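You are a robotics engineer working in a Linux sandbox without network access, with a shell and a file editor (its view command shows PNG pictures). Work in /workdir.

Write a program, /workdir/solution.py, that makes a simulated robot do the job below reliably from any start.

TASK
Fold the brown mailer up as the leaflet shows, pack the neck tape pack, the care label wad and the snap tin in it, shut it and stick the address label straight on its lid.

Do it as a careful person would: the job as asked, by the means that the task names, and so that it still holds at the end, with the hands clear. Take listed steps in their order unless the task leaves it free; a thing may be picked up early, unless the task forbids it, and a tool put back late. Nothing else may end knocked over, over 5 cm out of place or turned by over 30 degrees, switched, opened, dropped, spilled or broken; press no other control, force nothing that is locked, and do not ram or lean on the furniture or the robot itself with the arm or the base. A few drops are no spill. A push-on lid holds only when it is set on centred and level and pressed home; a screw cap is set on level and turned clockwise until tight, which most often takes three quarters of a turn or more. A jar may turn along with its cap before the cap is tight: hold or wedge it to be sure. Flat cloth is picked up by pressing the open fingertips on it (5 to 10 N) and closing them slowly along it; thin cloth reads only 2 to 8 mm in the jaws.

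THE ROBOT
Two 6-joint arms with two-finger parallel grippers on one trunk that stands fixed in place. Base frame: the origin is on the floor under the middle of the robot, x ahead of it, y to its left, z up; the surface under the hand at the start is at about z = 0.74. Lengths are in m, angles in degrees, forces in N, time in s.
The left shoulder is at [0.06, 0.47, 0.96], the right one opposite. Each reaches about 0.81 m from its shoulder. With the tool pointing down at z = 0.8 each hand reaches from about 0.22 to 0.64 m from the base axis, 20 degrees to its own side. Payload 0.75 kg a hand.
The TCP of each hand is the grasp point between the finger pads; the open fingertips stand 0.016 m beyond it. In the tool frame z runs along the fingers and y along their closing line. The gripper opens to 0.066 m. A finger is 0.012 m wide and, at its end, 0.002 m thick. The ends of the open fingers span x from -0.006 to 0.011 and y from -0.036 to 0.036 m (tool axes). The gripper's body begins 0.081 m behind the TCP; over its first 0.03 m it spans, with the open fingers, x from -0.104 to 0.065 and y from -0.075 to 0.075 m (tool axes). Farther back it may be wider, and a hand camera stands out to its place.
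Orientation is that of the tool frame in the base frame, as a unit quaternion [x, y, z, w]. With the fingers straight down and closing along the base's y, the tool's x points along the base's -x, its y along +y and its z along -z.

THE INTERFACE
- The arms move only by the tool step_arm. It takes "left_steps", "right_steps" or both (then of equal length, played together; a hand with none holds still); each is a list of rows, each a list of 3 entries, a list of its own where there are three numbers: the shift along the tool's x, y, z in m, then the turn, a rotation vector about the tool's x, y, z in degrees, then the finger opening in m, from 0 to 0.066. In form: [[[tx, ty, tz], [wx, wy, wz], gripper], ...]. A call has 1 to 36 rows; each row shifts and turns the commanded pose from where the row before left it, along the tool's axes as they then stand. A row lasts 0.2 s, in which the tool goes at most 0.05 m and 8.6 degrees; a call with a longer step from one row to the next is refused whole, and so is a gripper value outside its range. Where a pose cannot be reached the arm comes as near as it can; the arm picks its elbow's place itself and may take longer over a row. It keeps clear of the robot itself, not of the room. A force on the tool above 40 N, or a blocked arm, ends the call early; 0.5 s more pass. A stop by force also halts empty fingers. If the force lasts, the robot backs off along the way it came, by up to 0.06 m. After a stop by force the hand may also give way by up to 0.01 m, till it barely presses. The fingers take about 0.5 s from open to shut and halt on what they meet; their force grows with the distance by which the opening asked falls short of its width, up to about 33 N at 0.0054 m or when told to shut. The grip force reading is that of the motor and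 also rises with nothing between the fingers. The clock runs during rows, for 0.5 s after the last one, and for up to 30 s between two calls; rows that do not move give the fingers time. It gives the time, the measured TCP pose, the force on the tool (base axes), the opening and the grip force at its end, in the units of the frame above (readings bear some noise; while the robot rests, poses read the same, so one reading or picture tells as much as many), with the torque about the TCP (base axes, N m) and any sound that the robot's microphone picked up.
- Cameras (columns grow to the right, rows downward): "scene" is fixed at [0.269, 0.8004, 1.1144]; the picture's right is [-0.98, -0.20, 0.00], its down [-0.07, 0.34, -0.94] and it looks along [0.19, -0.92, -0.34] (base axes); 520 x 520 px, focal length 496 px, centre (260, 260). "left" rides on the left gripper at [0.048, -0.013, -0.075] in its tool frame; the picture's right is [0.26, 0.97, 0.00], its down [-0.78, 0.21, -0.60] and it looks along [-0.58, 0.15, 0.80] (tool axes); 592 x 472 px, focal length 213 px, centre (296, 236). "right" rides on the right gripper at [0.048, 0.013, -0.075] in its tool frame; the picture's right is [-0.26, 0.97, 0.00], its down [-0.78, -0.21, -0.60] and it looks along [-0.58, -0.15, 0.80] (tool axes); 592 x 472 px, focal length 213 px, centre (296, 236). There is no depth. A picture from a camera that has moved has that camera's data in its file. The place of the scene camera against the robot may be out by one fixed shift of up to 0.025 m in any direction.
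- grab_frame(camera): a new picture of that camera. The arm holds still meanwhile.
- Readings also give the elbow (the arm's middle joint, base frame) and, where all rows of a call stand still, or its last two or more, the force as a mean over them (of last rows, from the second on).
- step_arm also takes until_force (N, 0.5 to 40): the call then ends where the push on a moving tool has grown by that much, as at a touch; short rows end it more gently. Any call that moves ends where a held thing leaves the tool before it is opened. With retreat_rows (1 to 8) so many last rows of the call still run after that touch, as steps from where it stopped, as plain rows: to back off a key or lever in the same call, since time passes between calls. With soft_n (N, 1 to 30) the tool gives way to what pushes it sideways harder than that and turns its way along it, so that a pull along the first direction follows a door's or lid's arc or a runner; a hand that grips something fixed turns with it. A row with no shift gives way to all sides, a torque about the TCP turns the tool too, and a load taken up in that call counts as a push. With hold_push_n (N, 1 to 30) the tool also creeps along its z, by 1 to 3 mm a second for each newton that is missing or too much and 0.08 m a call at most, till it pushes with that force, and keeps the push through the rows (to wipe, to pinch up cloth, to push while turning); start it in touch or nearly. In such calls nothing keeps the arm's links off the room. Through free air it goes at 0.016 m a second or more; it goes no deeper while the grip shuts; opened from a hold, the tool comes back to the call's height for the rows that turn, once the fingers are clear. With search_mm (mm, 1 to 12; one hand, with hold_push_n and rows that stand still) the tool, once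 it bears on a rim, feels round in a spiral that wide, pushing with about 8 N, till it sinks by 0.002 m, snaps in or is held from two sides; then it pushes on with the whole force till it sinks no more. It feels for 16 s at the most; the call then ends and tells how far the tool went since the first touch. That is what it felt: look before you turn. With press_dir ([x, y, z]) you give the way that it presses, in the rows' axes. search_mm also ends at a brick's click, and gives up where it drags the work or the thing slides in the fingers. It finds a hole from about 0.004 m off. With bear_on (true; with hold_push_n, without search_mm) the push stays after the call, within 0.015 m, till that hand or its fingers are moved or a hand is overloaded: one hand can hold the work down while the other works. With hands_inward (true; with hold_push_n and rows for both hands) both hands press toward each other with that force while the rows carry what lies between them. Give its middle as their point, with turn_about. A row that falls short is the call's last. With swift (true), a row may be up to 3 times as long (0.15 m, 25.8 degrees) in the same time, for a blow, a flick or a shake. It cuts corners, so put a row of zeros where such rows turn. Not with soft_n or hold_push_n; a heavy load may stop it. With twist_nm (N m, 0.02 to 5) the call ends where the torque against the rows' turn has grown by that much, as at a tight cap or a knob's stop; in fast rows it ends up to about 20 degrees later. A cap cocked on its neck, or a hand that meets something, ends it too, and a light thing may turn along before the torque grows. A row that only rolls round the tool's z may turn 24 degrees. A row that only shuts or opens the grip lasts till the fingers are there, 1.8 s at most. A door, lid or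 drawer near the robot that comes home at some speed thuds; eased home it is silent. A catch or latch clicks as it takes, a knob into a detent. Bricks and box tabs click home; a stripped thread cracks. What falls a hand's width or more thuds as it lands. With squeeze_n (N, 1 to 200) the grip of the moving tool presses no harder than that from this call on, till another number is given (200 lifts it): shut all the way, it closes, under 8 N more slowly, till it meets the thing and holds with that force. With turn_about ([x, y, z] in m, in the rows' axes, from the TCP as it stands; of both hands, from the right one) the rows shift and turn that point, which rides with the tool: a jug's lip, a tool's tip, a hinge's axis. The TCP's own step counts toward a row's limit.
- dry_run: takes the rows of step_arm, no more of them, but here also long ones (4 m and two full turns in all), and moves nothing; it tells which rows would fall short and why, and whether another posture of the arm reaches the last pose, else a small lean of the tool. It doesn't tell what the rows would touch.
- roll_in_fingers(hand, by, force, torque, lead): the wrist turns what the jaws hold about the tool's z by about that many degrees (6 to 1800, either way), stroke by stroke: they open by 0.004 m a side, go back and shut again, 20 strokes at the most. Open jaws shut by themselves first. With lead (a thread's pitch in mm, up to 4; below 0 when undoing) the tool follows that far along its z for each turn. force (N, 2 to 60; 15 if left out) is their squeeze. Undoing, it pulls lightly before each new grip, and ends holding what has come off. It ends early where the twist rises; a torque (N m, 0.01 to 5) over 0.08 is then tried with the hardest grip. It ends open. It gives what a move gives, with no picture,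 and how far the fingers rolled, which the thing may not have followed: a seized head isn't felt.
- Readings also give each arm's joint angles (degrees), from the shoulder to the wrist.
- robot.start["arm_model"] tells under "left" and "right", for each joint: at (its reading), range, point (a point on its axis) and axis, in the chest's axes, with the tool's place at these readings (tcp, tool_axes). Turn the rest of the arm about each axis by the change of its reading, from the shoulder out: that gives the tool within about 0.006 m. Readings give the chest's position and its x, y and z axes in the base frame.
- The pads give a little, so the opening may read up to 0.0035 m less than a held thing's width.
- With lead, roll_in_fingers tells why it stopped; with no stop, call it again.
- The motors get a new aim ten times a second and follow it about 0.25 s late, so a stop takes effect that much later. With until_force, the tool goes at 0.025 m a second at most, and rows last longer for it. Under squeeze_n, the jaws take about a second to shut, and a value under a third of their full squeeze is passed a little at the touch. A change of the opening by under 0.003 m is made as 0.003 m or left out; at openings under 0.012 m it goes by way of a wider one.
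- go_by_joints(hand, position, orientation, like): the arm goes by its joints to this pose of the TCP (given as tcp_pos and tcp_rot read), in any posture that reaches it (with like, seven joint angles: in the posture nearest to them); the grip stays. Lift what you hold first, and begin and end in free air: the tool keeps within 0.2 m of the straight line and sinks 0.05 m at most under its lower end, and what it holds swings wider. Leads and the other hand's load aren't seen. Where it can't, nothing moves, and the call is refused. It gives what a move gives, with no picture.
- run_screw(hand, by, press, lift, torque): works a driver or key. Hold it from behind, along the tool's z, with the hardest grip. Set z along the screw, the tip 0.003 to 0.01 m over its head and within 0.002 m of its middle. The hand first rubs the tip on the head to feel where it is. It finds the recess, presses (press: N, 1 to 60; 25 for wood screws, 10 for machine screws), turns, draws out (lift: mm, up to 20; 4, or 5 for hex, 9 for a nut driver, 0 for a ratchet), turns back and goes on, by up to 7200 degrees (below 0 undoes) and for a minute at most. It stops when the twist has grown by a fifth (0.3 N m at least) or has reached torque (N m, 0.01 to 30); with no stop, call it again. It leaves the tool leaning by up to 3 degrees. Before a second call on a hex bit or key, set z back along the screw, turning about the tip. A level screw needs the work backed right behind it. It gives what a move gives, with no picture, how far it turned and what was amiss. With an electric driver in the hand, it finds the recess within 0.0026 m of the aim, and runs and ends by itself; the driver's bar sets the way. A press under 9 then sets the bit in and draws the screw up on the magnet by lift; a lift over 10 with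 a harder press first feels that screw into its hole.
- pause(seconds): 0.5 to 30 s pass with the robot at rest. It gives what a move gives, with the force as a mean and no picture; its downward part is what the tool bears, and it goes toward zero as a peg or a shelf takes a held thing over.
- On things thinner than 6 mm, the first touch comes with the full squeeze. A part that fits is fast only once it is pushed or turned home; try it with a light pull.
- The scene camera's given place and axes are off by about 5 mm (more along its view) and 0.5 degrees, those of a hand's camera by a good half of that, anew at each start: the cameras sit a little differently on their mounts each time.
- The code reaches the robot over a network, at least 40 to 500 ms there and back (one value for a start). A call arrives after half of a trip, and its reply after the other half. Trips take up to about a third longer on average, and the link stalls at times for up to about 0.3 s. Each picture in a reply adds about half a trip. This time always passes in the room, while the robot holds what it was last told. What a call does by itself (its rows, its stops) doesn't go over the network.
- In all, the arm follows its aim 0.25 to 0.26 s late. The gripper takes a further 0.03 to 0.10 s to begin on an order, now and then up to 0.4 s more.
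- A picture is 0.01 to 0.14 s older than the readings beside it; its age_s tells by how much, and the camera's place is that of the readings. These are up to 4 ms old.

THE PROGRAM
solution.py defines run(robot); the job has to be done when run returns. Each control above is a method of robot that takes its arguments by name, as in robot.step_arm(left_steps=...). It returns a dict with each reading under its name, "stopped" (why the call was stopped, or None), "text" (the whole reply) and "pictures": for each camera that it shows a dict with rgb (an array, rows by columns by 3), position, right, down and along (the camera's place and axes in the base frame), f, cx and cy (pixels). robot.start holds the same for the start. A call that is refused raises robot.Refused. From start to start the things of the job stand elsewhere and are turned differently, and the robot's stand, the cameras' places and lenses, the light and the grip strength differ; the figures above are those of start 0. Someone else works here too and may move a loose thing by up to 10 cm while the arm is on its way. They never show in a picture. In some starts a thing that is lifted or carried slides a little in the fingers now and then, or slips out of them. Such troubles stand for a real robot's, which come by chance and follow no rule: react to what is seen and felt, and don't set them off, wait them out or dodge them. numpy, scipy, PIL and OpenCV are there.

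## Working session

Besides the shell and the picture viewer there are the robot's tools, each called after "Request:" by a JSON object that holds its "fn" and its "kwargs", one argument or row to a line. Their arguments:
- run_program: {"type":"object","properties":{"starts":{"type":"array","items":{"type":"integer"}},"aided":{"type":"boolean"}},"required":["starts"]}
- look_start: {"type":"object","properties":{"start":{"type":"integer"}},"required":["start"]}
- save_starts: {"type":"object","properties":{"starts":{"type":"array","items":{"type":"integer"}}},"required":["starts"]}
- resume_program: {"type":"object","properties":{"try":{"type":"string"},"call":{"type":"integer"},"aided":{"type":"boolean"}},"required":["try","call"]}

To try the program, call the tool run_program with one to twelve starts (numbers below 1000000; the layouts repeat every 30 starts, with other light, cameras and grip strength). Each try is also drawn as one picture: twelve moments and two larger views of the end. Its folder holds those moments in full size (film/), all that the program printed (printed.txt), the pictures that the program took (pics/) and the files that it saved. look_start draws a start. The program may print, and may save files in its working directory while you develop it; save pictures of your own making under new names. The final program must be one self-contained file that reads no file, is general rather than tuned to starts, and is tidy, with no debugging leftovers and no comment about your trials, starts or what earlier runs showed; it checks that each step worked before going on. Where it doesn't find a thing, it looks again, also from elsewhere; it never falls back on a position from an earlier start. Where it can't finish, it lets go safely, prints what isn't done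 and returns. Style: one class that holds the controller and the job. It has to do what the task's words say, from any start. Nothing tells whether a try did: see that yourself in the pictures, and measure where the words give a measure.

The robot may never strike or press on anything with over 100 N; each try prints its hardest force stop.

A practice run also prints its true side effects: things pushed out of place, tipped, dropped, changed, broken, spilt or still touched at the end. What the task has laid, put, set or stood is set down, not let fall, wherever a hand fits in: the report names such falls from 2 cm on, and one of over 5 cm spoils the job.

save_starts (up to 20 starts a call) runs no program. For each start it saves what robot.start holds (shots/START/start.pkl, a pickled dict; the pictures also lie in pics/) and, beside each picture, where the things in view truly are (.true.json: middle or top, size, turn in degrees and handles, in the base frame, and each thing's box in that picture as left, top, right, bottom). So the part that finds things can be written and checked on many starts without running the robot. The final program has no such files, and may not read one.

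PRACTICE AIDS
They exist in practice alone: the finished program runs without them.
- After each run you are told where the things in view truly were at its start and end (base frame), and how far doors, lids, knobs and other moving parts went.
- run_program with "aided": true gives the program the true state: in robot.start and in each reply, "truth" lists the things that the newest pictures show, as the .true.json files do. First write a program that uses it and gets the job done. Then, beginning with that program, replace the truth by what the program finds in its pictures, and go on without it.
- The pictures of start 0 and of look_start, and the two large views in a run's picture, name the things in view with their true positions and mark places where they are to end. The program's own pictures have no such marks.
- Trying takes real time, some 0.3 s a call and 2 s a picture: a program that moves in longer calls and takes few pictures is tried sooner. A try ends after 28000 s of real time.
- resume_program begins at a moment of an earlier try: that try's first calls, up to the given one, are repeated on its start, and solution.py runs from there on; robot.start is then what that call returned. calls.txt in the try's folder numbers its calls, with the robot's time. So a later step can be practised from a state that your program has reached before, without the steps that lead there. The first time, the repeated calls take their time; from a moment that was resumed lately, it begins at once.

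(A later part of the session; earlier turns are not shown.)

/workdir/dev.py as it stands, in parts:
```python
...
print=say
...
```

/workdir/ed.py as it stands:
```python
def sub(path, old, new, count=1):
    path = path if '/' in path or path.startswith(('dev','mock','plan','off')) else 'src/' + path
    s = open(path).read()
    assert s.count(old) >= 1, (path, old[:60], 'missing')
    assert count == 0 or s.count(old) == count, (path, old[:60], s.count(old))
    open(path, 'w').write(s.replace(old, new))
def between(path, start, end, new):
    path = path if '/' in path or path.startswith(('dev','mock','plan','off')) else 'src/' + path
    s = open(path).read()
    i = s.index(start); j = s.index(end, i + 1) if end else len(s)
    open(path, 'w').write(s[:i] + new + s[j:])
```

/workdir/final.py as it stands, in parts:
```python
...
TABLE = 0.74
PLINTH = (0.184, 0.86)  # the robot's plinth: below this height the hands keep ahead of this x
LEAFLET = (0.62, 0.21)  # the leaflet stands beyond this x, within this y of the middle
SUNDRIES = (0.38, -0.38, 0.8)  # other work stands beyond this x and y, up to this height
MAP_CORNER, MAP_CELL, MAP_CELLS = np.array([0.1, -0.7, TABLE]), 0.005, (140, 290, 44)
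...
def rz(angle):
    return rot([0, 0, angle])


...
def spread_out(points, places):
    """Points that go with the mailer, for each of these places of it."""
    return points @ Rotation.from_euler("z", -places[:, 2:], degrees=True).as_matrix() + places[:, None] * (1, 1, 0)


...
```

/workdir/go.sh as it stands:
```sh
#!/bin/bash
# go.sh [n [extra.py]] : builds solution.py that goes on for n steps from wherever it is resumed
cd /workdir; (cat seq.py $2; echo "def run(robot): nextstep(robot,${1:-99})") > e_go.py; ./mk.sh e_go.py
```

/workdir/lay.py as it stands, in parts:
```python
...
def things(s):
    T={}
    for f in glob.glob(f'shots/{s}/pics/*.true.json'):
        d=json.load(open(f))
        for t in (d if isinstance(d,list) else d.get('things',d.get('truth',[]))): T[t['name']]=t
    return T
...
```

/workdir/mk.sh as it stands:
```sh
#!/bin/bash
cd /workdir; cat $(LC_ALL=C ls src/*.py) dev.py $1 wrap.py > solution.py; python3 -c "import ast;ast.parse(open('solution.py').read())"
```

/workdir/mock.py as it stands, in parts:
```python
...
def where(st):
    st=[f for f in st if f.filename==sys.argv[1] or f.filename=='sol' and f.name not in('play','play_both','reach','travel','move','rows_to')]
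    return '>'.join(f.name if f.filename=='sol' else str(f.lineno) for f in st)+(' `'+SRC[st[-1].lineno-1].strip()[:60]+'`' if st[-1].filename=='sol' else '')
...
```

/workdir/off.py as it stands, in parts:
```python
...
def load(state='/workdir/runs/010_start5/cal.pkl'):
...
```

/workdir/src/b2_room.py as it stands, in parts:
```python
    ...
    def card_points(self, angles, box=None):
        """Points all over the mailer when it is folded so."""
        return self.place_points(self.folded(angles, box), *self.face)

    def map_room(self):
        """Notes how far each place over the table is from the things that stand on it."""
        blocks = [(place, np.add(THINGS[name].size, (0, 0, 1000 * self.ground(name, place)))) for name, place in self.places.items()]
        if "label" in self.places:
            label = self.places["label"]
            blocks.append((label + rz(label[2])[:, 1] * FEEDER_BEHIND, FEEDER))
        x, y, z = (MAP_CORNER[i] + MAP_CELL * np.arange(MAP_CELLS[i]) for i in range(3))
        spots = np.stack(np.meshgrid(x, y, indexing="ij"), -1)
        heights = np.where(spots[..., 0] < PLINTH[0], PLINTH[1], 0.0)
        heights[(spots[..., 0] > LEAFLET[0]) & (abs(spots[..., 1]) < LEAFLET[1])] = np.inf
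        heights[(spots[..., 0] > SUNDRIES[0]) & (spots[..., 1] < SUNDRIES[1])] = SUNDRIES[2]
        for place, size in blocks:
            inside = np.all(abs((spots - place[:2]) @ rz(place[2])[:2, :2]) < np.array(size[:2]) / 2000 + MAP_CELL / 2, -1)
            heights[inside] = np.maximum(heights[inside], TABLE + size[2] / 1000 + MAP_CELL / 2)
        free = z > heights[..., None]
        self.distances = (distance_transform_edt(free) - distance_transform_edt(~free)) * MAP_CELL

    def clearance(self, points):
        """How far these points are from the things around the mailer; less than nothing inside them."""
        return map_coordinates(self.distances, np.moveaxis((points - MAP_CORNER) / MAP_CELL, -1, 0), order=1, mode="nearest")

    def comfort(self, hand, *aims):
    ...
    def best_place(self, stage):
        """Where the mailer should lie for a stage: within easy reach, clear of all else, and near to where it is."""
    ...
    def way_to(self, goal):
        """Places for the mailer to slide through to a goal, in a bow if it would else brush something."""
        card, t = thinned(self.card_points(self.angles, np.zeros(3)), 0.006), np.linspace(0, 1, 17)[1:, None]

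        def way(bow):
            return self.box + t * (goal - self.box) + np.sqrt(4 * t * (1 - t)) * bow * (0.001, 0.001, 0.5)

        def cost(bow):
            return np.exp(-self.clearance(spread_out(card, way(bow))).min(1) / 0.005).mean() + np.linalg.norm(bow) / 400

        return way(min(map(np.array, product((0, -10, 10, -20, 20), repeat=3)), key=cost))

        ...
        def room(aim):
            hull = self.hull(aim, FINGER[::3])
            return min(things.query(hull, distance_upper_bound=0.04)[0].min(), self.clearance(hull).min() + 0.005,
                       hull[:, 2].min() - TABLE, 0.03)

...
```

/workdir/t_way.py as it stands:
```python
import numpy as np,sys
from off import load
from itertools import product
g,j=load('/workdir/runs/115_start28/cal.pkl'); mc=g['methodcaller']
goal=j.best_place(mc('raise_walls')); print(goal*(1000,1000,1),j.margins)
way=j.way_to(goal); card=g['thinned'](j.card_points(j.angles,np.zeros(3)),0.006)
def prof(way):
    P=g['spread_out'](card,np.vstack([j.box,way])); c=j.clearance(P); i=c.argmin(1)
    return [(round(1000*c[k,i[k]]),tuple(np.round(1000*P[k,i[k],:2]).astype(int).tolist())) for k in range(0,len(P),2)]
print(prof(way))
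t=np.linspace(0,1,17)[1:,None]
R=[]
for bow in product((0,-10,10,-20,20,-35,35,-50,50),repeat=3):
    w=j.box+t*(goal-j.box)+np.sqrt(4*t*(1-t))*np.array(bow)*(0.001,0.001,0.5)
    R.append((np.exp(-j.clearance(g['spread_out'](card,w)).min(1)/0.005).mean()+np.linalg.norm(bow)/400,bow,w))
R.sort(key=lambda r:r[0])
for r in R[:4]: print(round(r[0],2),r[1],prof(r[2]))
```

```bash
cd /workdir && cat src/e_fold.py
```

```text
    # ---------------------------------------------------------------- small skills

    def stand_by(self, hand, higher=0):
        self.reach(hand, pose((-20, 190, 170 + higher), facing(-75, 42 - higher / 8), 66))

    def retire(self, hand):
        self.travel(hand, self.rest_aim(hand))

    def glance(self, cameras, ranges=None, **options):
        """Updates the mailer's place, and the folds that have a range, from these cameras. Returns whether it could."""
        if self.rehearsal is not None:
            return True
        views, box, angles = [self.look(camera) for camera in cameras], self.box, dict(self.angles)
        for seek in (False, True)[:len(cameras)]:
            if seek:
                self.seek_mailer(views)
            self.scan_folds(views, ranges or {})
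            share = self.fit_mailer(views, list(ranges or {}), **options)
            self.seen(views, ranges, share)  #D
            if share > 0.45:
                return True
            self.box, self.angles = box, dict(angles)
        return False

    def observe(self, ranges=None):
        """Looks at the mailer from both sides, and if need be again from higher up."""
        for higher in (0, 60):
            for hand in HANDS:
                self.stand_by(hand, higher)
            if self.glance(HANDS, ranges):
                return
        raise Setback("the mailer is not as it should be")

    def wait(self, seconds):
        if self.rehearsal is None:
            self.reading = self.robot.pause(seconds=seconds)

    def check(self, done, trouble):
        if not done and self.rehearsal is None:
            raise Setback(trouble)

    def pinch(self, hand, what):
        """Shuts the fingers on one layer of card."""
        gap = self.grip(hand, 0, squeeze_n=200)
        self.say("pinch", what, gap)  #D
        self.check(1.2 < gap < 6, f"the {hand} hand missed the {what}")

    def hold_floor(self, hand, u=-20, v=25, gap=50):
        return self.press_on(hand, pose((u, v, 3), facing(-90, 22), gap))

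    def shift(self, goal):
        """Slides the mailer to a new place, and looks where it has got to."""
        self.say("shift", self.box * (1000, 1000, 1), goal * (1000, 1000, 1), "bow", (self.way_to(goal)[7] - (self.box + goal) / 2) * (1000, 1000, 1))  #D
        if self.angles["front"] < 45:
            self.drag_blank(self.way_to(goal))
        else:
            self.draw_by_wall(self.way_to(goal))
        self.observe()

    def easiest(self, hand, aims, way):
        """The aim in the box frame that suits the hand best, with the mailer here and along its way."""
        scores = [self.comfort(hand, *(self.placed(aim, SIDE[hand], box) for box in (self.box, *way[::-8]))) for aim in aims]
        best = int(np.argmax(np.minimum(scores, 18)))
        return scores[best], hand, aims[best]

    def drag_blank(self, way):
        """Slides the flat blank under the fingertips of both hands."""
        aims = [pose((u, v, 3), facing(heading, lean)) for v in (130, 78) for u in (0, 35, -35)
                for heading in (-50, -70, -30) for lean in (20, 30)]
        paths = {}
        for hand in HANDS:
            hold = self.press_on(hand, self.easiest(hand, aims, way)[2], 10)
            path = [self.placed(hold, SIDE[hand], box) for box in (self.box, *way[1::2])]
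            paths[hand] = [pushing(b, *2.7 * unit(b.p - a.p)[:2], -10) for a, b in zip(path, path[1:])]
        self.move(paths, speed=0.05, spin=12, free=False, wait=2, gently=True)
        self.box = way[-1]
        self.let_up(*HANDS)

    def draw_by_wall(self, way):
        """Slides the mailer by its standing front wall."""
        aims = [self.riding(pose((-102, v, 1.5), pointing((cos(lean), -sin(lean), 0), np.array([0, 1.0, 0])), 40),
                            "front", self.angles) for v in (0, 20, 40) for lean in (15, 25, 35)]
        _, hand, hold = max((self.easiest(hand, aims, way) for hand in HANDS), key=lambda choice: choice[0])
        self.retire(OTHER[hand])
        self.reach(hand, drawn_back(hold, 0.05))
        self.play(hand, hold, speed=0.06)
        self.pinch(hand, "front wall")
        self.slide([hand], way)
        self.leave_wall(hand)

    def pry(self, hand, flap, u, edge, hinge, turn):
        """Sets the outer fingertip on the table beside a flap, pushes into its edge and swings it up till it stays ajar."""
        def at(v, w, inward=0.0, down=0.0, slope=0.0):
            return pose((u, v, w), turn, 40, (0, -inward * cos(slope), -inward * sin(slope) - down), finger=1)

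        def arc(angle, inward=9.0, down=0.0, radius=edge - hinge - 1.2):
            return at(hinge + radius * cos(angle), table + radius * sin(angle), inward, down, angle)

        for beside in (3, 4, 5, 3, 6):
            self.reach(hand, at(edge + 7, 45))
            self.check(self.glance([hand], radii=(10, 6, 3, 2)), "the mailer is not where it was")
            self.play(hand, at(edge + beside, 7), speed=0.06)
            self.settle(hand)
            self.play(hand, at(edge + beside, 2), at(edge + beside, 2, down=6), speed=0.02, free=False, wait=1)
            tip, axes = self.tip(hand)
            table = 1000 * (tip[2] + SIDE[hand] * axes[2, 1] * 0.02 - TABLE)
            self.play(hand, arc(0, 6, 6.5), arc(0, 8, 3), arc(0), speed=0.02, free=False, gently=True)
            self.play(hand, arc(3), *map(arc, np.linspace(10, 62, 6)), speed=0.05, free=False)
            self.play(hand, arc(57, 0, 0, edge - hinge + 20), speed=0.05, free=False)
            self.angles[flap] = 20
            self.glance([hand], {flap: (20, 20)})
            if self.angles[flap] > 10:
                return
        raise Setback(f"the {flap} flap did not lift")

    def crease(self, hand, press, reached, angle):
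        """Bears down on a wall ever harder till it lies at the angle, and gives the crease time to set."""
        for force in np.arange(9, 28, 1.5):
            self.play(hand, press(min(angle, 128 + 1.8 * force), force), speed=0.03, free=False, wait=4)
            self.say("crease", force, reached(), self.force(hand))  #D
            if reached() > angle - 1.5 or np.linalg.norm(self.reading[f"{hand}_wrist_force"]) > 32:
                break
        self.play(hand, press(angle, force / 2), speed=0.03, free=False)
        self.wait(10)

    # ---------------------------------------------------------------- front and back walls

    def lift_wing(self):
        self.press_on("right", pose((165, 30, 3), facing(-55, 33)), 15)
        self.pry("left", "left wing", 183, 136.3, 81.6, ry(-8) @ facing(-90, 14, -90))
        self.let_up("right")

    def on_lid(self, back, gap=0.0, **angles):
        """The left hand's pinch on the lid's edge, with the back wall at this angle."""
        return self.riding(self.lid_pinch._replace(gap=gap / 1000), "lid", {"back": back, **angles})

    def raise_lid(self):
        """Pinches the lifted wing and raises the lid by it until it stays up."""
        def on_wing(back, lid, wing, gap=0.0, twist=0):
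            turn = pointing((-sin(15), -cos(15), 0), np.array([1.0, 0, 0])) @ rz(twist)
            return self.riding(pose((176, 104, 1.5), turn, gap), "left wing", {"back": back, "lid": lid, "left wing": wing})

        astride = on_wing(0, 0, 55, 40, twist=22)
        self.reach("left", shifted(astride, (0.004, 0.04, 0.04)))
        self.play("left", shifted(astride, (0.004, 0.034, 0)), speed=0.08)
        self.play("left", astride, speed=0.05)
        self.grip("left", 5)
        self.play("left", on_wing(6, 0, 52, 3, twist=12), on_wing(14, 0, 46), speed=0.04, free=False)
        self.pinch("left", "lid's wing")
        self.play("left", *[on_wing(back, -max(0, back - 60) / 2.5, max(20, 56 - 0.7 * back)) for back in (25, 40, 55, 70, 85, 100)],
                  speed=0.07, free=False, wait=15)
        self.snap("up", "right")  #D
        self.play("left", on_wing(80, -6, 20), on_wing(60, 0, 20), speed=0.07, free=False)
        self.grip("left", 56)
        self.angles.update({"back": 46, "lid": 0, "left wing": 20})

    def take_lid(self):
        """Pinches the edge of the lid, which has to be raised first if it lies flat."""
        self.lid_pinch, flat = LID_PINCH, self.angles["back"] < 25
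        if flat:
            self.lift_wing()
        self.hold_floor("right", -30 if self.angles["front"] < 45 else 0)
        if flat:
            self.raise_lid()
        else:
            self.reach("left", drawn_back(self.on_lid(self.angles["back"], 56, lid=self.angles["lid"]), 0.05))
        back = max(self.angles["back"], 64)
        self.play("left", self.on_lid(self.angles["back"] + 2, 56, lid=self.angles["lid"]), speed=0.05)
        self.play("left", self.on_lid(back, 30, lid=self.angles["lid"]), speed=0.05)
        self.pinch("left", "lid")
        self.angles.update({"back": back, "left wing": 4})
        self.glance(["right"], {"back": (back - 6, back + 6)})
        self.let_up("right")

    def take_front(self):
        """Tips the blank up by its lid, so that the right hand can pinch the front wall."""
        self.stand_by("right")
        self.play("left", *[pushing(self.on_lid(back, lid=lid), 0, 0, -force)
                            for back, lid, force in ((82, 0, 2), (100, 0, 5), (120, -8, 6), (136, -18, 6))],
                  speed=0.08, wait=5, free=False)
        self.snap("138", "right")  #D
        self.way_back["left"] = [self.placed(self.on_lid(64), 1)]
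        self.play("left", self.on_lid(120, lid=-8, lift=5), self.on_lid(100, lift=12), self.on_lid(80, lift=20),
                  self.on_lid(60, lift=45), self.on_lid(48, lift=70), self.on_lid(36, lift=90), speed=0.1, wait=2)
        self.angles.update(back=61, floor=25, lift=90)
        self.reach("right", drawn_back(self.on_front(self.angles["front"], 66, slant=15), 0.06))
        if self.rehearsal is None:
            self.sight_hanging_blank()
        self.lid_pinch = self.on_panel("left", "lid")
        aim = self.on_front(self.angles["front"], 66, slant=10)
        self.play("right", drawn_back(aim, 0.04), aim, speed=0.06)
        self.pinch("right", "front wall")

    def sight_hanging_blank(self):
        views = [self.look(h) for h in HANDS]
        tilt = max(range(0, 56, 3), key=lambda t: self.agreement(views, {**self.angles, "floor": t, "back": 36 + t}, self.box))
        self.angles.update(floor=tilt, back=36 + tilt)
        self.fit_mailer(views, ("floor", "back", "lift"))
        self.seen(views, ("floor", "back", "lift"))  #D

    def on_front(self, front, gap=0.0, slant=0.0, **angles):
        """The right hand's pinch on the front wall's edge."""
        angles = {**self.angles, **angles}
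        aim, steeper = (self.riding(FRONT_PINCH, "front", {**angles, "front": front + more}) for more in (0, slant))
        return Aim(aim.p, steeper.turn, gap / 1000)

    def raise_front(self):
        """Lowers the blank onto the table while the front wall comes up."""
        tilt, back = self.angles["floor"], self.angles["back"]
        stages = [(25, 0.85 * tilt, 70), (45, 0.6 * tilt, 38), (65, 0.3 * tilt, 10), (90, 0, -1), (105, 0, -1)]
        self.play_both([self.on_lid(back, floor=t, lift=lift) for _, t, lift in stages],
                       [self.on_front(max(front, self.angles["front"]), floor=t, lift=lift) for front, t, lift in stages],
                       speed=0.06, free=False)
        self.angles.update(floor=0, lift=0, front=100)
        del self.way_back["left"]

    def crease_front(self, angle):
        """Presses the front wall far over with the outer finger."""
        def press(front, force=0.0):
            spot = self.riding(pose((-102, 40, 0), DOWN), "front", {"front": front}).p * 1000
            turn = ry(np.interp(front, (90, 105, 140), (0, 12, -5))) @ facing(-90, 12)
            return pose(spot, turn, 62, (0.25 * force, 0, -force), finger=-1)

        def reached():
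            tip, axes = self.tip("right")
            u, _, w = min((self.to_box(tip + way * 0.031 * axes[:, 1]) for way in (-1, 1)), key=lambda p: p[0]) - PANELS["front"].hinge
            return 180 - np.degrees(np.arctan2(w - CARD / 2, u))

        self.play("right", press(100), speed=0.06, free=False)
        self.glance(["right"], {"front": (85, 110)})
        self.play("right", press(105), press(115, 2), press(128, 5), press(138, 8), speed=0.04, free=False)
        self.angles["front"] = 138
        self.glance(["right"], {"front": (120, 150)})
        self.crease("right", press, reached, angle)
        self.snap("front deep", "right", "left")  #D
        self.play("right", *map(press, (140, 120, 100, 85, 75)), speed=0.06)
        self.move({"right": shifted(self.aim["right"], UP * 0.06)})
        self.angles.update({"front": 90, "left front ear": -8, "right front ear": -8})
        self.stand_by("right")
        self.glance(["right"], {"front": (70, 110), "back": (45, 85)})

    def crease_back(self, angle):
        """Presses the back wall far over by the lid, which is left leaning back out of the way."""
        def press(back, force=0.0):
            return pushing(self.on_lid(back, lid=np.interp(back, (80, 100, 130, 165), (0, -7, -36, -62))), 0, 0, -force)

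        def reached():
            tried = np.arange(100, 180)
            return np.interp(TABLE - self.tip("left")[0][2], [-press(back).p[2] for back in tried], tried)

        self.play("left", press(80, 3), press(90, 7), speed=0.06, free=False, wait=3)
        self.say("slip", 1000 * (self.tip("left")[0][2] - self.aim["left"].p[2]))  #D
        self.lid_pinch = shifted(self.lid_pinch, (self.tip("left")[0][2] - self.aim["left"].p[2], 0, 0))
        self.play("left", press(105, 8), press(120, 8), press(132, 8), press(141, 8), speed=0.05, free=False)
        self.crease("left", press, reached, angle)
        self.snap("back deep", "right", "scene")  #D
        self.play("left", *[self.on_lid(b, lid=np.interp(b, (90, 165), (-30, -62)), lift=2) for b in (150, 135, 118, 104, 92)],
                  speed=0.08, free=False)
        self.grip("left", 40)
        self.move({"left": drawn_back(self.aim["left"], 0.08)})
        self.angles.update({"back": 90, "lid": -32, "left back ear": -35, "right back ear": -35})

    def raise_walls(self):
        self.take_lid()
        if self.angles["front"] < 80:
            self.take_front()
            self.raise_front()
            self.crease_front(155)
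        self.stand_by("right")
        self.crease_back(168)
        self.observe({**WALLS, **{f"{hand} {wall} ear": (-60, 10) for hand in HANDS for wall in ("front", "back")}})
        self.check(min(self.angles["front"], self.angles["back"]) > 74, "the front and back walls did not stay up")

    # ---------------------------------------------------------------- ears and side walls

    def on_ear(self, wall, angle, gap=0.0, stand=89.0):
        """The pinch on an ear that is folded so far, with its wall standing at this angle."""
        way, name = (1 if wall == "back" else -1), f"left {wall} ear"
        lean = np.interp(angle, (0, 35, 90, 140), (33, 22, 26, 14)) if way > 0 else 0.0
        turn = pointing((-way * cos(lean), -sin(lean), 0), np.array([0.0, way, 0.0]))
        return self.riding(pose((way * 95, 122, 1.5), turn, gap), name, {wall: stand, name: angle})

    def fold_ear(self, hand, wall):
        """Pinches an ear, turns it far round and keeps it there, so that it springs back to about square."""
        hold = partial(self.on_ear, wall)
        self.stand_by(hand)
        self.press_on(OTHER[hand], pose((0, 165, 3), facing(-30, 8), 50))
        flat = hold(0, 44, min(self.angles[wall], 90))
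        start = flat._replace(p=hold(self.angles[f"{hand} {wall} ear"], 0, self.angles[wall]).p)
        self.reach(hand, drawn_back(start, 0.05))
        self.play(hand, start, flat, speed=0.08)
        self.pinch(hand, f"{wall} ear")
        self.play(hand, *map(hold, (0, 20, 40, 60, 80, 100, 120, 135, 146)), speed=0.06, free=False)
        self.wait(10)
        self.play(hand, *map(hold, (130, 110, 90)), pushing(hold(88, stand=92), 0, 0, -4), speed=0.06, free=False, wait=2)
        self.play(hand, hold(88, stand=92), free=False)
        self.leave_wall(hand, 25)
        self.angles[f"{hand} {wall} ear"] = 85
        self.let_up(OTHER[hand], back=0.09)
        self.observe({**WALLS, f"{hand} {wall} ear": (40, 110)})
        self.check(self.angles[f"{hand} {wall} ear"] > 62, f"the {hand} {wall} ear did not stay folded")

    def seat_back_wall(self, hand):
        """A back wall that leans out lifts its ears into the way of the roll; a push on an ear sets it upright."""
        astride = self.on_ear("back", 86, 26, min(self.angles["back"], 90))
        self.reach(hand, drawn_back(astride, 0.05))
        self.play(hand, astride, speed=0.06)
        self.pinch(hand, "back ear")
        self.play(hand, pushing(self.on_ear("back", 87, stand=91), 0, 0, -6), speed=0.02, free=False, wait=10)
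        self.leave_wall(hand, 25)
        self.snap("seated", "scene")  #D

    def raise_side(self, hand):
        """Pries the side flap off the table, pinches its end and carries it up."""
        def fork(v, w):
            return pose((0, v, w), facing(-90, 40, -90), 40, finger=1)

        def carry(outer, curl, gap=0.0):
            aim = pose((0, 207, 1.5), rz(outer / 8) @ facing(-90, 90, -90), gap)
            return self.riding(aim, "left inner", {"left outer": outer, "left top": curl / 2, "left inner": curl / 2})

        self.pry(hand, f"{hand} inner", 0, 224.7, 160, facing(-90, 14, -90))
        self.play(hand, fork(250, 40), fork(245, 6), speed=0.08)
        self.play(hand, fork(208, 8), fork(200, 20), fork(192, 35), carry(0, 52, 40), speed=0.05)
        self.pinch(hand, "side flap")
        self.play(hand, *[carry(*stage) for stage in ((15, 45), (30, 38), (45, 30), (60, 22), (75, 14), (85, 8))],
                  speed=0.06, free=False, wait=5)
        self.snap("raised", OTHER[hand])  #D
        self.play(hand, carry(72, 16), carry(58, 24), speed=0.06, free=False)
        self.grip(hand, 50)
        self.move({hand: drawn_back(self.aim[hand], 0.06)})
        self.angles.update({f"{hand} outer": 47, f"{hand} top": 6, f"{hand} inner": 13})

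    @staticmethod
    def leading(v, w, lean, least=0.0):
        """The inner fingertip at this place, the other finger just outside the upright wall."""
        gap = max((95.5 - v) / cos(lean), (94.7 - v) * cos(lean) - (66 - w) * (sin(lean) + 1 / 16), least)
        return pose((-4, v, w), ry(np.interp(lean, (15, 33), (-12, 0))) @ facing(-90, lean, -90), min(66, gap), finger=-1)

    def rolling(self, curl, lean, radius=38):
        """The inner fingertip on the inner panel when that has come so far round."""
        return self.leading(86.3 - radius * sin(curl) + 1.5 * cos(curl), 65.5 + radius * cos(curl) + 1.5 * sin(curl), lean)

    def start_roll(self, hand):
        """Pushes the raised flap upright and its end over the ears, down between the front and back walls.

        The fingertip keeps close to the wall's top at first, or only the second of the two creases there would fold."""
        def push(outer, top, lean, force=0.0, off=2.0):
            aim = pose((0, 173, -off), DOWN, 0, (0, 0, force))
            aim = self.riding(aim, "left inner", {"left outer": outer, "left top": top, "left inner": 15})
            return pushing(self.leading(*1000 * aim.p[1:], lean, 24), *aim.push)

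        self.play(hand, self.leading(215, 140, 35, 24), speed=0.1)
        self.glance([hand], {f"{hand} outer": (30, 65), f"{hand} inner": (0, 35)})
        ajar = self.angles[f"{hand} outer"]
        self.check(ajar > 32, f"the {hand} flap did not stay up")
        lean = np.interp(ajar, (35, 50), (58, 50))
        self.play(hand, self.leading(212, 85, lean, 24), push(ajar, 5, lean, off=12), speed=0.1)
        self.play(hand, push(60, 5, 44, 1), push(75, 5, 38, 1), push(90, 5, 35, 2), speed=0.06, free=False)
        self.play(hand, *[push(90, top, 35, 4) for top in (30, 55, 80, 100, 112)], speed=0.02, free=False, wait=30)
        self.snap("creased", "scene")  #D
        self.play(hand, self.rolling(125, 27, 25), self.rolling(126, 22), speed=0.04, free=False)
        self.snap("started", "scene", OTHER[hand])  #D

    def restart_roll(self, hand):
        """Pushes a wall that has sprung open upright again with the outer finger, the inner one passing over its curl."""
        def push(outer, lean, gap):
            spot = self.riding(pose((-4, 133, -0.5), DOWN), "left outer", {"left outer": outer}).p
            return pose(1000 * spot, facing(-90, lean, -90), gap, finger=1)

        ajar = self.angles[f"{hand} outer"]
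        self.reach(hand, drawn_back(push(ajar - 15, 52, 66), 0.05))
        self.play(hand, push(ajar - 15, 52, 66), speed=0.06)
        self.play(hand, push(65, 44, 66), push(88, 33, 60), self.rolling(126, 22), speed=0.03, free=False)

    def begin_roll(self, hand):
        """Brings the fingers astride the half-rolled wall, from however far that has got."""
        outer, curl = self.angles[f"{hand} outer"], self.angles[f"{hand} top"] + self.angles[f"{hand} inner"]
        if outer > 78 and curl > 150:
            self.reach(hand, drawn_back(self.rolling(135, 15, 48), 0.08))
        elif outer > 25 and curl > 80:
            self.restart_roll(hand)
        else:
            if outer < 32:
                self.raise_side(hand)
            self.start_roll(hand)
        self.angles.update({f"{hand} outer": 90, f"{hand} top": 70, f"{hand} inner": 50})

    def lock_side(self, hand):
        """Squeezes the roll shut, then strokes down it with the lightest grip, which draws the tabs into their slots."""
        def astride(w, lean=0.0, gap=0.0, force=0.0):
            return pose((-4, 90, w), ry(-12) @ facing(-90, lean, -90), gap, (0, 0, -force))

        self.play(hand, self.rolling(135, 15, 48), self.rolling(150, 4, 52), speed=0.04, free=False)
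        self.play(hand, self.rolling(158, -7, 52), self.rolling(163, -7, 52), speed=0.02, spin=10, free=False, wait=1)
        for light in (1, 2, 1):
            self.grip(hand, 0, wait=4, squeeze_n=200)
            self.play(hand, astride(21), speed=0.02, spin=10, free=False, wait=2)
            self.say("closed", self.reading[f"{hand}_finger_gap"]); self.snap("closed", OTHER[hand])  #D
            self.grip(hand, 0, wait=8, squeeze_n=light)
            self.play(hand, astride(17, force=2), astride(10, force=3), speed=0.004, free=False, wait=2)
            self.say("stroked", self.reading[f"{hand}_finger_gap"]); self.snap("stroked", OTHER[hand])  #D
            self.grip(hand, 18, wait=3, squeeze_n=200)
            self.play(hand, astride(21, -7, 18), speed=0.02, spin=10, free=False)
            self.snap("loose", OTHER[hand])  #D
            if self.clicks:
                break
        self.play(hand, astride(30, 0, 30), astride(95, 0, 30), speed=0.08, free=False)
        self.angles.update({f"{hand} top": 80, f"{hand} inner": 100})

    def press_home(self, hand):
        """Presses on top of a rolled wall, so that its tabs go right into their slots."""
        self.press_on(hand, pose((-5, 85.5, 66.5), ry(-8) @ facing(-90, 0), 44), 18, above=0.04)
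        self.wait(2)
        self.snap("home", "scene")  #D
        self.let_up(hand)

    def hold_wall(self, hand):
        """Clamps a finished side wall between the fingers."""
        astride = pose((-25, 90, 41), ry(-10) @ facing(-90, 0, 90), 36)
        self.reach(hand, drawn_back(astride, 0.065))
        self.play(hand, astride, speed=0.06)
        self.settle(hand)
        gap = self.grip(hand, 0, squeeze_n=200)
        self.say("wall", hand, gap)  #D
        self.check(6.5 < gap < 11.5, f"the {hand} wall is not rolled tight")
        self.move({hand: pushing(self.aim[hand], 0, 0, -4.5)}, free=False)

    def slide(self, hands, way):
        """Slides the mailer through these places with the hands that are on it."""
        holds = {hand: self.on_panel(hand, "floor") for hand in hands}
        self.box = way[-1]
        self.move({hand: [self.placed(hold, SIDE[hand], box) for box in way] for hand, hold in holds.items()},
                  speed=0.06, spin=15, free=False, wait=2)

    def leave_wall(self, hand, gap=34):
        self.move({hand: pushing(self.aim[hand], 0, 0, 0)}, free=False)
        self.grip(hand, gap, squeeze_n=200)
        self.move({hand: drawn_back(self.aim[hand], 0.075)})

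    def roll_left_wall(self):
        self.stand_by("right")
        if self.angles["left outer"] < 25:
            self.seat_back_wall("left")
        self.stand_by("left")
        self.press_on("right", pose((5, 35, 3), facing(-30, 15, -90)))
        self.begin_roll("left")
        self.let_up("right", back=0.09)
        self.finish_roll("left")

    def begin_right_wall(self):
        self.stand_by("right")
        self.hold_wall("left")
        self.begin_roll("right")

    def finish_right_wall(self):
        self.leave_wall("left")
        self.finish_roll("right")

    def finish_roll(self, hand):
        self.stand_by(OTHER[hand])
        self.lock_side(hand)
        self.observe({"lid": (-50, 0)})
        self.press_home(hand)
        self.check(self.clicks, f"the tabs of the {hand} wall did not click home")
        self.clicks = 0
        self.angles.update({f"{hand} top": 90, f"{hand} inner": 90})
        self.observe()
```

```bash
cd /workdir && python3 t_way.py 2>&1 | tail -12; cat lay.py; ls runs | grep -E "^11[0-9]_" | tr '\n' ' '; ls shots | tr '\n' ' '
```

```text
[310. -60.   0.] {'card': 5, 'way': 9, 'right room': 9, 'right ease': 7, 'left room': 15, 'left ease': 0}
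[(-14, (634, -150)), (-8, (628, -144)), (-7, (402, 158)), (-1, (623, -123)), (0, (182, -145)), (-1, (182, -158)), (2, (183, -170)), (3, (184, -149)), (5, (351, 165))]
2.06 (-10, -35, 0) [(-14, (634, -150)), (-8, (628, -154)), (-6, (626, -154)), (-1, (623, -137)), (0, (182, -160)), (-1, (182, -173)), (2, (183, -183)), (3, (184, -159)), (5, (351, 165))]
2.1 (-10, -50, 0) [(-14, (634, -150)), (-8, (628, -163)), (-6, (626, -167)), (-1, (623, -152)), (0, (182, -175)), (-1, (182, -188)), (2, (183, -196)), (3, (184, -169)), (5, (351, 165))]
2.11 (-10, -20, 0) [(-14, (634, -150)), (-8, (628, -144)), (-7, (402, 158)), (-1, (623, -123)), (0, (182, -145)), (-1, (182, -158)), (2, (183, -170)), (3, (184, -149)), (5, (351, 165))]
2.31 (0, -20, -20) [(-14, (634, -150)), (-5, (180, -198)), (-5, (180, -213)), (-1, (182, -227)), (-3, (181, -134)), (-6, (179, -134)), (-6, (179, -149)), (-2, (182, -163)), (5, (351, 165))]
import json,glob,numpy as np,cv2
exec(open('src/a_head.py').read().split('class MailerJob')[0])
def things(s):
    T={}
    for f in glob.glob(f'shots/{s}/pics/*.true.json'):
        d=json.load(open(f))
        for t in (d if isinstance(d,list) else d.get('things',d.get('truth',[]))): T[t['name']]=t
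    return T
if __name__=='__main__':
  ims=[];names=set()
  for s in range(20):
    T=things(s); names|=set(T)
    im=np.full((330,480,3),255,np.uint8)
    def px(p): p=np.asarray(p); return np.round(np.stack([240-p[...,1]*400,330-(p[...,0]-0.05)*400],-1)).astype(np.int32)
    m=T['brown mailer']
    for P in PANELS.values(): cv2.polylines(im,[px(P.outline@rz(m['yaw']+90)[:2,:2].T+m['centre'][:2])],True,(40,100,160))
    for n,t in T.items():
        if n.startswith('brown') or 'size' not in t: continue
        c=np.array([[1,1],[1,-1],[-1,-1],[-1,1]])*np.array(t['size'][:2])/2
        cv2.polylines(im,[px(c@rz(t.get('yaw',0))[:2,:2].T+t['centre'][:2])],True,(0,0,0))
    cv2.line(im,tuple(px([0.15,1])),tuple(px([0.15,-1])),(0,0,255))
    for y in(.47,-.47): cv2.circle(im,tuple(px([0.06,y])),240,(0,200,0))
    cv2.putText(im,f"{s} {m['centre'][:2]} {m['yaw']+90:.0f}",(5,15),0,0.5,(0,0,0))
    ims.append(im)
  print([n for n in names if not n.startswith('brown')])
  cv2.imwrite('dbg/a.png',np.vstack([np.hstack(ims[i:i+4]) for i in range(0,20,4)]))
110_start47 111_start47 112_start60 112_start61 112_start63 112_start64 112_start65 112_start67 112_start69 112_start70 112_start72 112_start74 112_start76 112_start77 113_start69 114_start69 115_start20 115_start21 115_start22 115_start23 115_start24 115_start25 115_start26 115_start27 115_start28 115_start29 0 1 10 11 12 13 14 15 16 17 18 19 2 3 4 5 6 7 8 9 
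```

Request:
{"fn": "save_starts", "kwargs": {
  "starts": [20,21,22,23,24,25,26,27,28,29]
}}

```text
shots/20: start.pkl, pics/000_scene.true.json, pics/000_right.true.json, pics/000_left.true.json
shots/21: start.pkl, pics/000_scene.true.json, pics/000_right.true.json, pics/000_left.true.json
shots/22: start.pkl, pics/000_scene.true.json, pics/000_right.true.json, pics/000_left.true.json
shots/23: start.pkl, pics/000_scene.true.json, pics/000_right.true.json, pics/000_left.true.json
shots/24: start.pkl, pics/000_scene.true.json, pics/000_right.true.json, pics/000_left.true.json
shots/25: start.pkl, pics/000_scene.true.json, pics/000_right.true.json, pics/000_left.true.json
shots/26: start.pkl, pics/000_scene.true.json, pics/000_right.true.json, pics/000_left.true.json
shots/27: start.pkl, pics/000_scene.true.json, pics/000_right.true.json, pics/000_left.true.json
shots/28: start.pkl, pics/000_scene.true.json, pics/000_right.true.json, pics/000_left.true.json
shots/29: start.pkl, pics/000_scene.true.json, pics/000_right.true.json, pics/000_left.true.json
```

```bash
cd /workdir && grep -n -E "shift|STAGE" runs/115_start28/out.txt | head -40; grep -i -E "board" runs/115_start28/*.txt | grep -v trace | head -8
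```

```text
10:    shift [366.6 -41.  -36.8] [310. -60.   0.] bow [-10. -20.   0.]
15:    shift [325.6 -59.4 -17.9] [310. -60.   0.] bow [  0. -20.   5.]
18:    shift [312.  -60.2  -2.8] [310. -60.   0.] bow [ 10. -20.   0.]
21:    STAGE 'raise_walls') [308.8 -60.1  -0.7] ('left ease', 0)
70:    shift [326.8 -69.9  -3.1] [290. -80.   0.] bow [  0. -10.   0.]
74:    STAGE 'fold_ear', 'left', 'back') [294.5 -79.7  -0.4] ('left ease', 7)
79:    shift [295.5 -79.3  -0.9] [330. -80. -10.] bow [0. 0. 0.]
83:    STAGE 'fold_ear', 'left', 'front') [332.  -80.5  -9.4] ('right ease', 15)
88:    STAGE 'fold_ear', 'right', 'back') [331.7 -81.3  -9.6] ('right ease', 4)
93:    STAGE 'fold_ear', 'right', 'front') [334.1 -82.4  -9. ] ('right room', 15)
98:    shift [334.1 -82.2  -8.8] [ 360. -100.  -20.] bow [0. 0. 0.]
102:    STAGE 'roll_left_wall') [361.2 -99.7 -18.8] ('left ease', 9)
127:    STAGE 'begin_right_wall') [362.9 -93.8 -18.3] ('right ease', 5)
156:    shift [371.  -97.9 -17.6] [360. -60.   0.] bow [0. 0. 0.]
160:    STAGE 'fold_lid_flaps', 'left') [359.2 -60.    0.7] ('left ease', 18)
176:    STAGE 'fold_lid_flaps', 'right') [359.4 -60.7   0.7] ('right room', 14)
188:    shift [361.6 -61.6   0.8] [320.  20.   5.] bow [ 0.  0. -0.]
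192:    STAGE nish.<locals>.<lambda> at 0x7f737b1e1e40> [322.2  18.1   5. ] ('left room', 14)
222:    STAGE nish.<locals>.<lambda> at 0x7f737b2f1620> [323.   17.2   4.8] ('left ease', 13)
runs/115_start28/out.txt:[40] find board [0.9, 0.9] [385.2 261.1 163.2] err None None
```

```bash
cd /workdir && cp -r src src_bak_115 && cat > t_way2.py <<'E'
import sys,numpy as np
from off import load
from lay import things
from multiprocessing import Pool
from itertools import product
def one(s):
    g,j=load('/workdir/runs/106_start5/cal.pkl'); mc=g['methodcaller']; T=things(s); m=T['brown mailer']
    j.errors={h:0*e for h,e in j.errors.items()}
    j.box=np.array([*m['centre'][:2],m['yaw']+90.]); j.places={}
    for n,k in (('label','address label'),('board','trim board'))+tuple((n,n) for n in g['BERTHS']):
        t=T.get(k) or T['snap tin']; j.places[n]=np.array([*t['centre'][:2],g['wrap'](t['yaw']+(90 if n=='label' else 0)+0,180)-(90 if n=='label' else 0)])
    y=T['address label']['yaw']; j.places['label'][2]=g['wrap'](y+90,180)-90
    j.map_room()
    goal=j.best_place(mc('raise_walls'))
    if goal is j.box: return f'{s}: stays'
    dense=j.card_points(j.angles,np.zeros(3)); card=g['thinned'](dense,0.006); t=np.linspace(0,1,17)[1:,None]
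    def way(bow): return j.box+t*(goal-j.box)+np.sqrt(4*t*(1-t))*bow*(0.001,0.001,0.5)
    def rect(P,place,size):
        q=abs((P[...,:2]-place[:2])@g['rz'](place[2])[:2,:2])-np.array(size[:2])/2000
        return 1000*(np.linalg.norm(np.maximum(q,0),axis=-1)+np.minimum(q.max(-1),0))
    def rep(bow):
        P=g['spread_out'](dense,np.vstack([j.box,way(bow)])); lab=j.places['label']
        b=rect(P,j.places['board'],g['THINGS']['board'].size).min(1); f=rect(P,lab+g['rz'](lab[2])[:,1]*g['FEEDER_BEHIND'],g['FEEDER']).min(1)
        leaf=np.where(abs(P[...,1])<0.21,P[...,0],0).max(1)*1000
        return f'{bow} board {b[0]:.0f}/{b.min():.0f}/{b[-1]:.0f} feed {f.min():.0f} xmin {1000*P[...,0].min():.0f} leaf {leaf[0]:.0f}/{leaf.max():.0f}'
    def old(bow): return np.exp(-j.clearance(g['spread_out'](card,way(bow))).min(1)/0.005).mean()+np.linalg.norm(bow)/400
    o=min(map(np.array,product((0,-10,10,-20,20),repeat=3)),key=old)
    w=j.way_to(goal); n=np.round((w[7]-(j.box+goal)/2)*(1000,1000,2)).astype(int)
    return f'{s}: {rep(o)}'+('' if (o==n).all() else f'\n      -> {rep(n)}')
if __name__=='__main__':
    for l in Pool(2).imap(one,[int(a) for a in sys.argv[1:]] or range(30)): print(l,flush=True)
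E
python3 - <<'E'
from ed import *
sub('src/b2_room.py','''            return np.exp(-self.clearance(spread_out(card, way(bow))).min(1) / 0.005).mean() + np.linalg.norm(bow) / 400

        return way(min(map(np.array, product((0, -10, 10, -20, 20), repeat=3)), key=cost))''','''            room = self.clearance(spread_out(card, way(bow)))
            return sum(np.exp(-room[:, part].min(1) / 0.005).mean() for part in parts) + np.linalg.norm(bow) / 400

        sizes = (0, -10, 10, -20, 20)
        return way(min(map(np.array, product(sizes, sizes + (-35, 35), sizes)), key=cost))''')
sub('src/b2_room.py','''np.linspace(0, 1, 17)[1:, None]

        def way(bow):''','''np.linspace(0, 1, 17)[1:, None]
        parts = [(way * card[:, 0] >= 0) & (side * card[:, 1] >= 0) for way, side in product((1, -1), repeat=2)]

        def way(bow):''')
E
sed -i 's/parts = \[(way \* card\[:, 0\] >= 0) & (side \* card\[:, 1\] >= 0) for way, side in product((1, -1), repeat=2)\]/parts = [np.all(card[:, :2] * signs >= 0, 1) for signs in product((1, -1), repeat=2)]/' src/b2_room.py
time python3 t_way2.py 2>&1 | grep -v "^\[" 
```

```text
0: [-20   0 -10] board 65/58/58 feed 11 xmin 185 leaf 635/635
1: [10  0 20] board 23/23/85 feed 20 xmin 158 leaf 598/616
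2: [ 10 -10  20] board 15/15/38 feed 47 xmin 167 leaf 601/618
3: [-20   0 -10] board 13/13/77 feed -0 xmin 181 leaf 641/641
      -> [-20  10 -10] board 13/13/77 feed -0 xmin 181 leaf 641/641
4: [0 0 0] board 39/39/102 feed 31 xmin 200 leaf 617/617
5: [-20   0   0] board 71/71/74 feed 10 xmin 190 leaf 637/637
6: [0 0 0] board 68/11/13 feed 22 xmin 186 leaf 599/610
7: [ 10 -20 -20] board 73/-3/17 feed 5 xmin 155 leaf 588/606
      -> [ 20  35 -10] board 73/-0/17 feed 5 xmin 155 leaf 588/611
8: [10  0  0] board 107/39/40 feed 14 xmin 181 leaf 596/613
9: [ 0 20 20] board 4/1/142 feed 31 xmin 177 leaf 656/656
      -> [ 0 35 20] board 4/-5/142 feed 38 xmin 177 leaf 656/656
10: [0 0 0] board 48/31/31 feed 34 xmin 186 leaf 611/611
11: [ 0 20 10] board 19/10/49 feed 44 xmin 182 leaf 597/622
      -> [-10  35 -10] board 19/17/49 feed 44 xmin 186 leaf 597/625
12: [20  0 20] board 22/14/102 feed 11 xmin 142 leaf 584/627
13: [10  0 20] board 45/41/64 feed 31 xmin 165 leaf 603/617
14: [10  0 10] board 40/40/53 feed 39 xmin 174 leaf 600/614
15: [-20   0 -10] board 11/11/112 feed 24 xmin 181 leaf 639/639
16: [  0   0 -20] board 65/17/19 feed 11 xmin 178 leaf 604/610
17: [-20 -20 -10] board -0/-0/22 feed 3 xmin 181 leaf 641/641
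18: [-20   0 -10] board 54/46/46 feed 31 xmin 187 leaf 637/637
19: [0 0 0] board 24/16/23 feed 28 xmin 190 leaf 616/616
      -> [  0 -10 -10] board 24/16/23 feed 26 xmin 190 leaf 616/616
20: [10  0  0] board 13/12/53 feed 15 xmin 179 leaf 592/612
21: [-20   0  20] board 110/52/52 feed 15 xmin 186 leaf 631/631
22: [-10   0   0] board 41/41/44 feed 17 xmin 193 leaf 619/619
23: [10  0 10] board 14/12/47 feed 4 xmin 171 leaf 611/622
24: [-10   0 -10] board 25/13/15 feed 16 xmin 185 leaf 625/625
25: [ 0 20  0] board 58/41/47 feed 0 xmin 193 leaf 616/616
26: [ 20   0 -20] board 83/34/34 feed 7 xmin 152 leaf 592/623
      -> [ 20  10 -20] board 83/32/34 feed 13 xmin 152 leaf 592/623
27: [10  0  0] board 69/28/28 feed 27 xmin 177 leaf 586/611
28: [-10 -20 -10] board 28/5/17 feed 14 xmin 180 leaf 629/629
      -> [-20 -35  10] board 28/2/17 feed 21 xmin 182 leaf 629/629
29: [  0   0 -20] board 5/5/29 feed 31 xmin 180 leaf 606/610
real	0m37.185s
user	1m2.220s
sys	0m4.093s
```

```bash
cd /workdir && cp src_bak_115/b2_room.py src/b2_room.py && python3 - <<'E'
from ed import *
sub('src/b2_room.py','''        heights = np.where(spots[..., 0] < PLINTH[0], PLINTH[1], 0.0)
        heights[(spots[..., 0] > LEAFLET[0]) & (abs(spots[..., 1]) < LEAFLET[1])] = np.inf
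        heights[(spots[..., 0] > SUNDRIES[0]) & (spots[..., 1] < SUNDRIES[1])] = SUNDRIES[2]
        for place, size in blocks:
            inside = np.all(abs((spots - place[:2]) @ rz(place[2])[:2, :2]) < np.array(size[:2]) / 2000 + MAP_CELL / 2, -1)
            heights[inside] = np.maximum(heights[inside], TABLE + size[2] / 1000 + MAP_CELL / 2)
        free = z > heights[..., None]
        self.distances = (distance_transform_edt(free) - distance_transform_edt(~free)) * MAP_CELL

    def clearance(self, points):
        """How far these points are from the things around the mailer; less than nothing inside them."""
        return map_coordinates(self.distances, np.moveaxis((points - MAP_CORNER) / MAP_CELL, -1, 0), order=1, mode="nearest")
''','''        loose = np.where((spots[..., 0] > SUNDRIES[0]) & (spots[..., 1] < SUNDRIES[1]), SUNDRIES[2], 0.0)
        for place, size in blocks:
            inside = np.all(abs((spots - place[:2]) @ rz(place[2])[:2, :2]) < np.array(size[:2]) / 2000 + MAP_CELL / 2, -1)
            loose[inside] = np.maximum(loose[inside], TABLE + size[2] / 1000 + MAP_CELL / 2)
        fixed = np.where(spots[..., 0] < PLINTH[0], PLINTH[1], 0.0)
        fixed[(spots[..., 0] > LEAFLET[0]) & (abs(spots[..., 1]) < LEAFLET[1])] = np.inf
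        self.distances = {}
        for things, heights in (("loose", loose), ("all", np.maximum(loose, fixed))):
            free = z > heights[..., None]
            self.distances[things] = (distance_transform_edt(free) - distance_transform_edt(~free)) * MAP_CELL

    def clearance(self, points, things="all"):
        """How far these points are from the things around the mailer; less than nothing inside them."""
        cells = np.moveaxis((points - MAP_CORNER) / MAP_CELL, -1, 0)
        return map_coordinates(self.distances[things], cells, order=1, mode="nearest")
''')
sub('src/b2_room.py','''            return np.exp(-self.clearance(spread_out(card, way(bow))).min(1) / 0.005).mean() + np.linalg.norm(bow) / 400

        return way(min(map(np.array, product((0, -10, 10, -20, 20), repeat=3)), key=cost))''','''            points = spread_out(card, way(bow))
            room = np.array([self.clearance(points).min(1), self.clearance(points, "loose").min(1) - 0.008])
            return np.exp(-room / 0.005).sum(0).mean() + np.linalg.norm(bow) / 400

        sizes = (0, -10, 10, -20, 20)
        return way(min(map(np.array, product(sizes, sizes + (-35, 35, -50, 50), sizes)), key=cost))''')
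E
grep -n "distances" src/*.py dev.py | grep -v b2_room; time python3 t_way2.py 2>&1 | grep -v "^\[" 
```

```text
dev.py:37:        d={k:v for k,v in s.__dict__.items() if k not in('robot','spy','cover','edge','face','distances','k')}
0: [-20   0 -10] board 65/58/58 feed 11 xmin 185 leaf 635/635
      -> [-20  10 -10] board 65/58/58 feed 11 xmin 185 leaf 635/635
1: [10  0 20] board 23/23/85 feed 20 xmin 158 leaf 598/616
2: [ 10 -10  20] board 15/15/38 feed 47 xmin 167 leaf 601/618
      -> [ 10 -20  20] board 15/15/38 feed 42 xmin 167 leaf 601/618
3: [-20   0 -10] board 13/13/77 feed -0 xmin 181 leaf 641/641
      -> [-20  20 -10] board 13/13/77 feed -0 xmin 181 leaf 641/641
4: [0 0 0] board 39/39/102 feed 31 xmin 200 leaf 617/617
5: [-20   0   0] board 71/71/74 feed 10 xmin 190 leaf 637/637
      -> [-20  20   0] board 71/71/74 feed 10 xmin 190 leaf 637/637
6: [0 0 0] board 68/11/13 feed 22 xmin 186 leaf 599/610
7: [ 10 -20 -20] board 73/-3/17 feed 5 xmin 155 leaf 588/606
      -> [ 10  50 -10] board 73/7/17 feed 5 xmin 155 leaf 588/603
8: [10  0  0] board 107/39/40 feed 14 xmin 181 leaf 596/613
      -> [ 10  10 -10] board 107/29/40 feed 21 xmin 181 leaf 596/615
9: [ 0 20 20] board 4/1/142 feed 31 xmin 177 leaf 656/656
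      -> [-10  20  20] board 4/3/142 feed 34 xmin 171 leaf 656/656
10: [0 0 0] board 48/31/31 feed 34 xmin 186 leaf 611/611
      -> [ 0 10  0] board 48/28/31 feed 34 xmin 186 leaf 611/611
11: [ 0 20 10] board 19/10/49 feed 44 xmin 182 leaf 597/622
      -> [-10  35 -10] board 19/17/49 feed 44 xmin 186 leaf 597/625
12: [20  0 20] board 22/14/102 feed 11 xmin 142 leaf 584/627
13: [10  0 20] board 45/41/64 feed 31 xmin 165 leaf 603/617
14: [10  0 10] board 40/40/53 feed 39 xmin 174 leaf 600/614
      -> [10 10 10] board 40/33/53 feed 42 xmin 174 leaf 600/614
15: [-20   0 -10] board 11/11/112 feed 24 xmin 181 leaf 639/639
16: [  0   0 -20] board 65/17/19 feed 11 xmin 178 leaf 604/610
      -> [  0 -10 -20] board 65/19/19 feed 8 xmin 178 leaf 604/610
17: [-20 -20 -10] board -0/-0/22 feed 3 xmin 181 leaf 641/641
      -> [-10   0  10] board -0/-0/22 feed 6 xmin 178 leaf 641/641
18: [-20   0 -10] board 54/46/46 feed 31 xmin 187 leaf 637/637
19: [0 0 0] board 24/16/23 feed 28 xmin 190 leaf 616/616
      -> [  0 -10   0] board 24/23/23 feed 24 xmin 190 leaf 616/616
20: [10  0  0] board 13/12/53 feed 15 xmin 179 leaf 592/612
      -> [10  0 10] board 13/13/53 feed 15 xmin 179 leaf 592/614
21: [-20   0  20] board 110/52/52 feed 15 xmin 186 leaf 631/631
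22: [-10   0   0] board 41/41/44 feed 17 xmin 193 leaf 619/619
      -> [-10  10   0] board 41/34/44 feed 17 xmin 193 leaf 619/619
23: [10  0 10] board 14/12/47 feed 4 xmin 171 leaf 611/622
      -> [10  0  0] board 14/13/47 feed 4 xmin 171 leaf 611/621
24: [-10   0 -10] board 25/13/15 feed 16 xmin 185 leaf 625/625
25: [ 0 20  0] board 58/41/47 feed 0 xmin 193 leaf 616/616
      -> [ 0 35  0] board 58/30/47 feed 0 xmin 193 leaf 616/616
26: [ 20   0 -20] board 83/34/34 feed 7 xmin 152 leaf 592/623
      -> [ 20  20 -20] board 83/25/34 feed 13 xmin 152 leaf 592/623
27: [10  0  0] board 69/28/28 feed 27 xmin 177 leaf 586/611
28: [-10 -20 -10] board 28/5/17 feed 14 xmin 180 leaf 629/629
      -> [-20 -50  10] board 28/12/17 feed 13 xmin 182 leaf 629/629
29: [  0   0 -20] board 5/5/29 feed 31 xmin 180 leaf 606/610
real	0m55.603s
user	1m32.109s
sys	0m6.492s
```

```bash
cd /workdir && cat seq.py e72.py | head -70; ./go.sh 2 e72.py; wc -l solution.py
```

```text
NAMES=['cal','walls','lbe','lears','rbe','ears','left','right','lwing','wings','packed','shut','done']
def go(robot,state=None,last=None):
    j=Dev(robot,state); j.way_back=dict(j.way_back)
    at=NAMES.index(_os.path.basename(state)[:-4])+1 if state else 0
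    for n,(_,f) in list(zip(NAMES,j.steps()))[at:]:
        f()
        if n=='done': j.snap('end','scene','left','right')
        j.mark(n)
        if n==last: break
    return j
def which(robot):
    import glob
    t=robot.start['time_s']
    if t==0: return None
    for f in sorted(glob.glob('/workdir/runs/*/out.txt'))[::-1]:
        for m in re.finditer(r'MARK (\w+) call \d+ t ([\d.]+)',open(f).read()):
            if -0.1<t-float(m[2])<3:
                p=_os.path.dirname(f)+f'/{m[1]}.pkl'
                if np.allclose(_pk.load(open(p,'rb'))['d']['reading']['left_tcp_pos'],robot.start['left_tcp_pos'],atol=0.002): return p
    raise RuntimeError('no mark')
def nextstep(robot,n=99):
    p=which(robot)
    return go(robot,p,NAMES[min(len(NAMES)-1,(NAMES.index(_os.path.basename(p)[:-4]) if p else -1)+n)])
def _nosnap(s,tag,*cams):
    if s.rehearsal is None: say(f'[{s.spy.n}]',tag,' '.join(f"{h[0]}{s.to_box(s.tip(h)[0])*1000} F{np.round(s.force(h)).astype(int)}" for h in HANDS if s.tip(h)[0][2]<0.96))
Dev.snap=_nosnap
2190 solution.py
```

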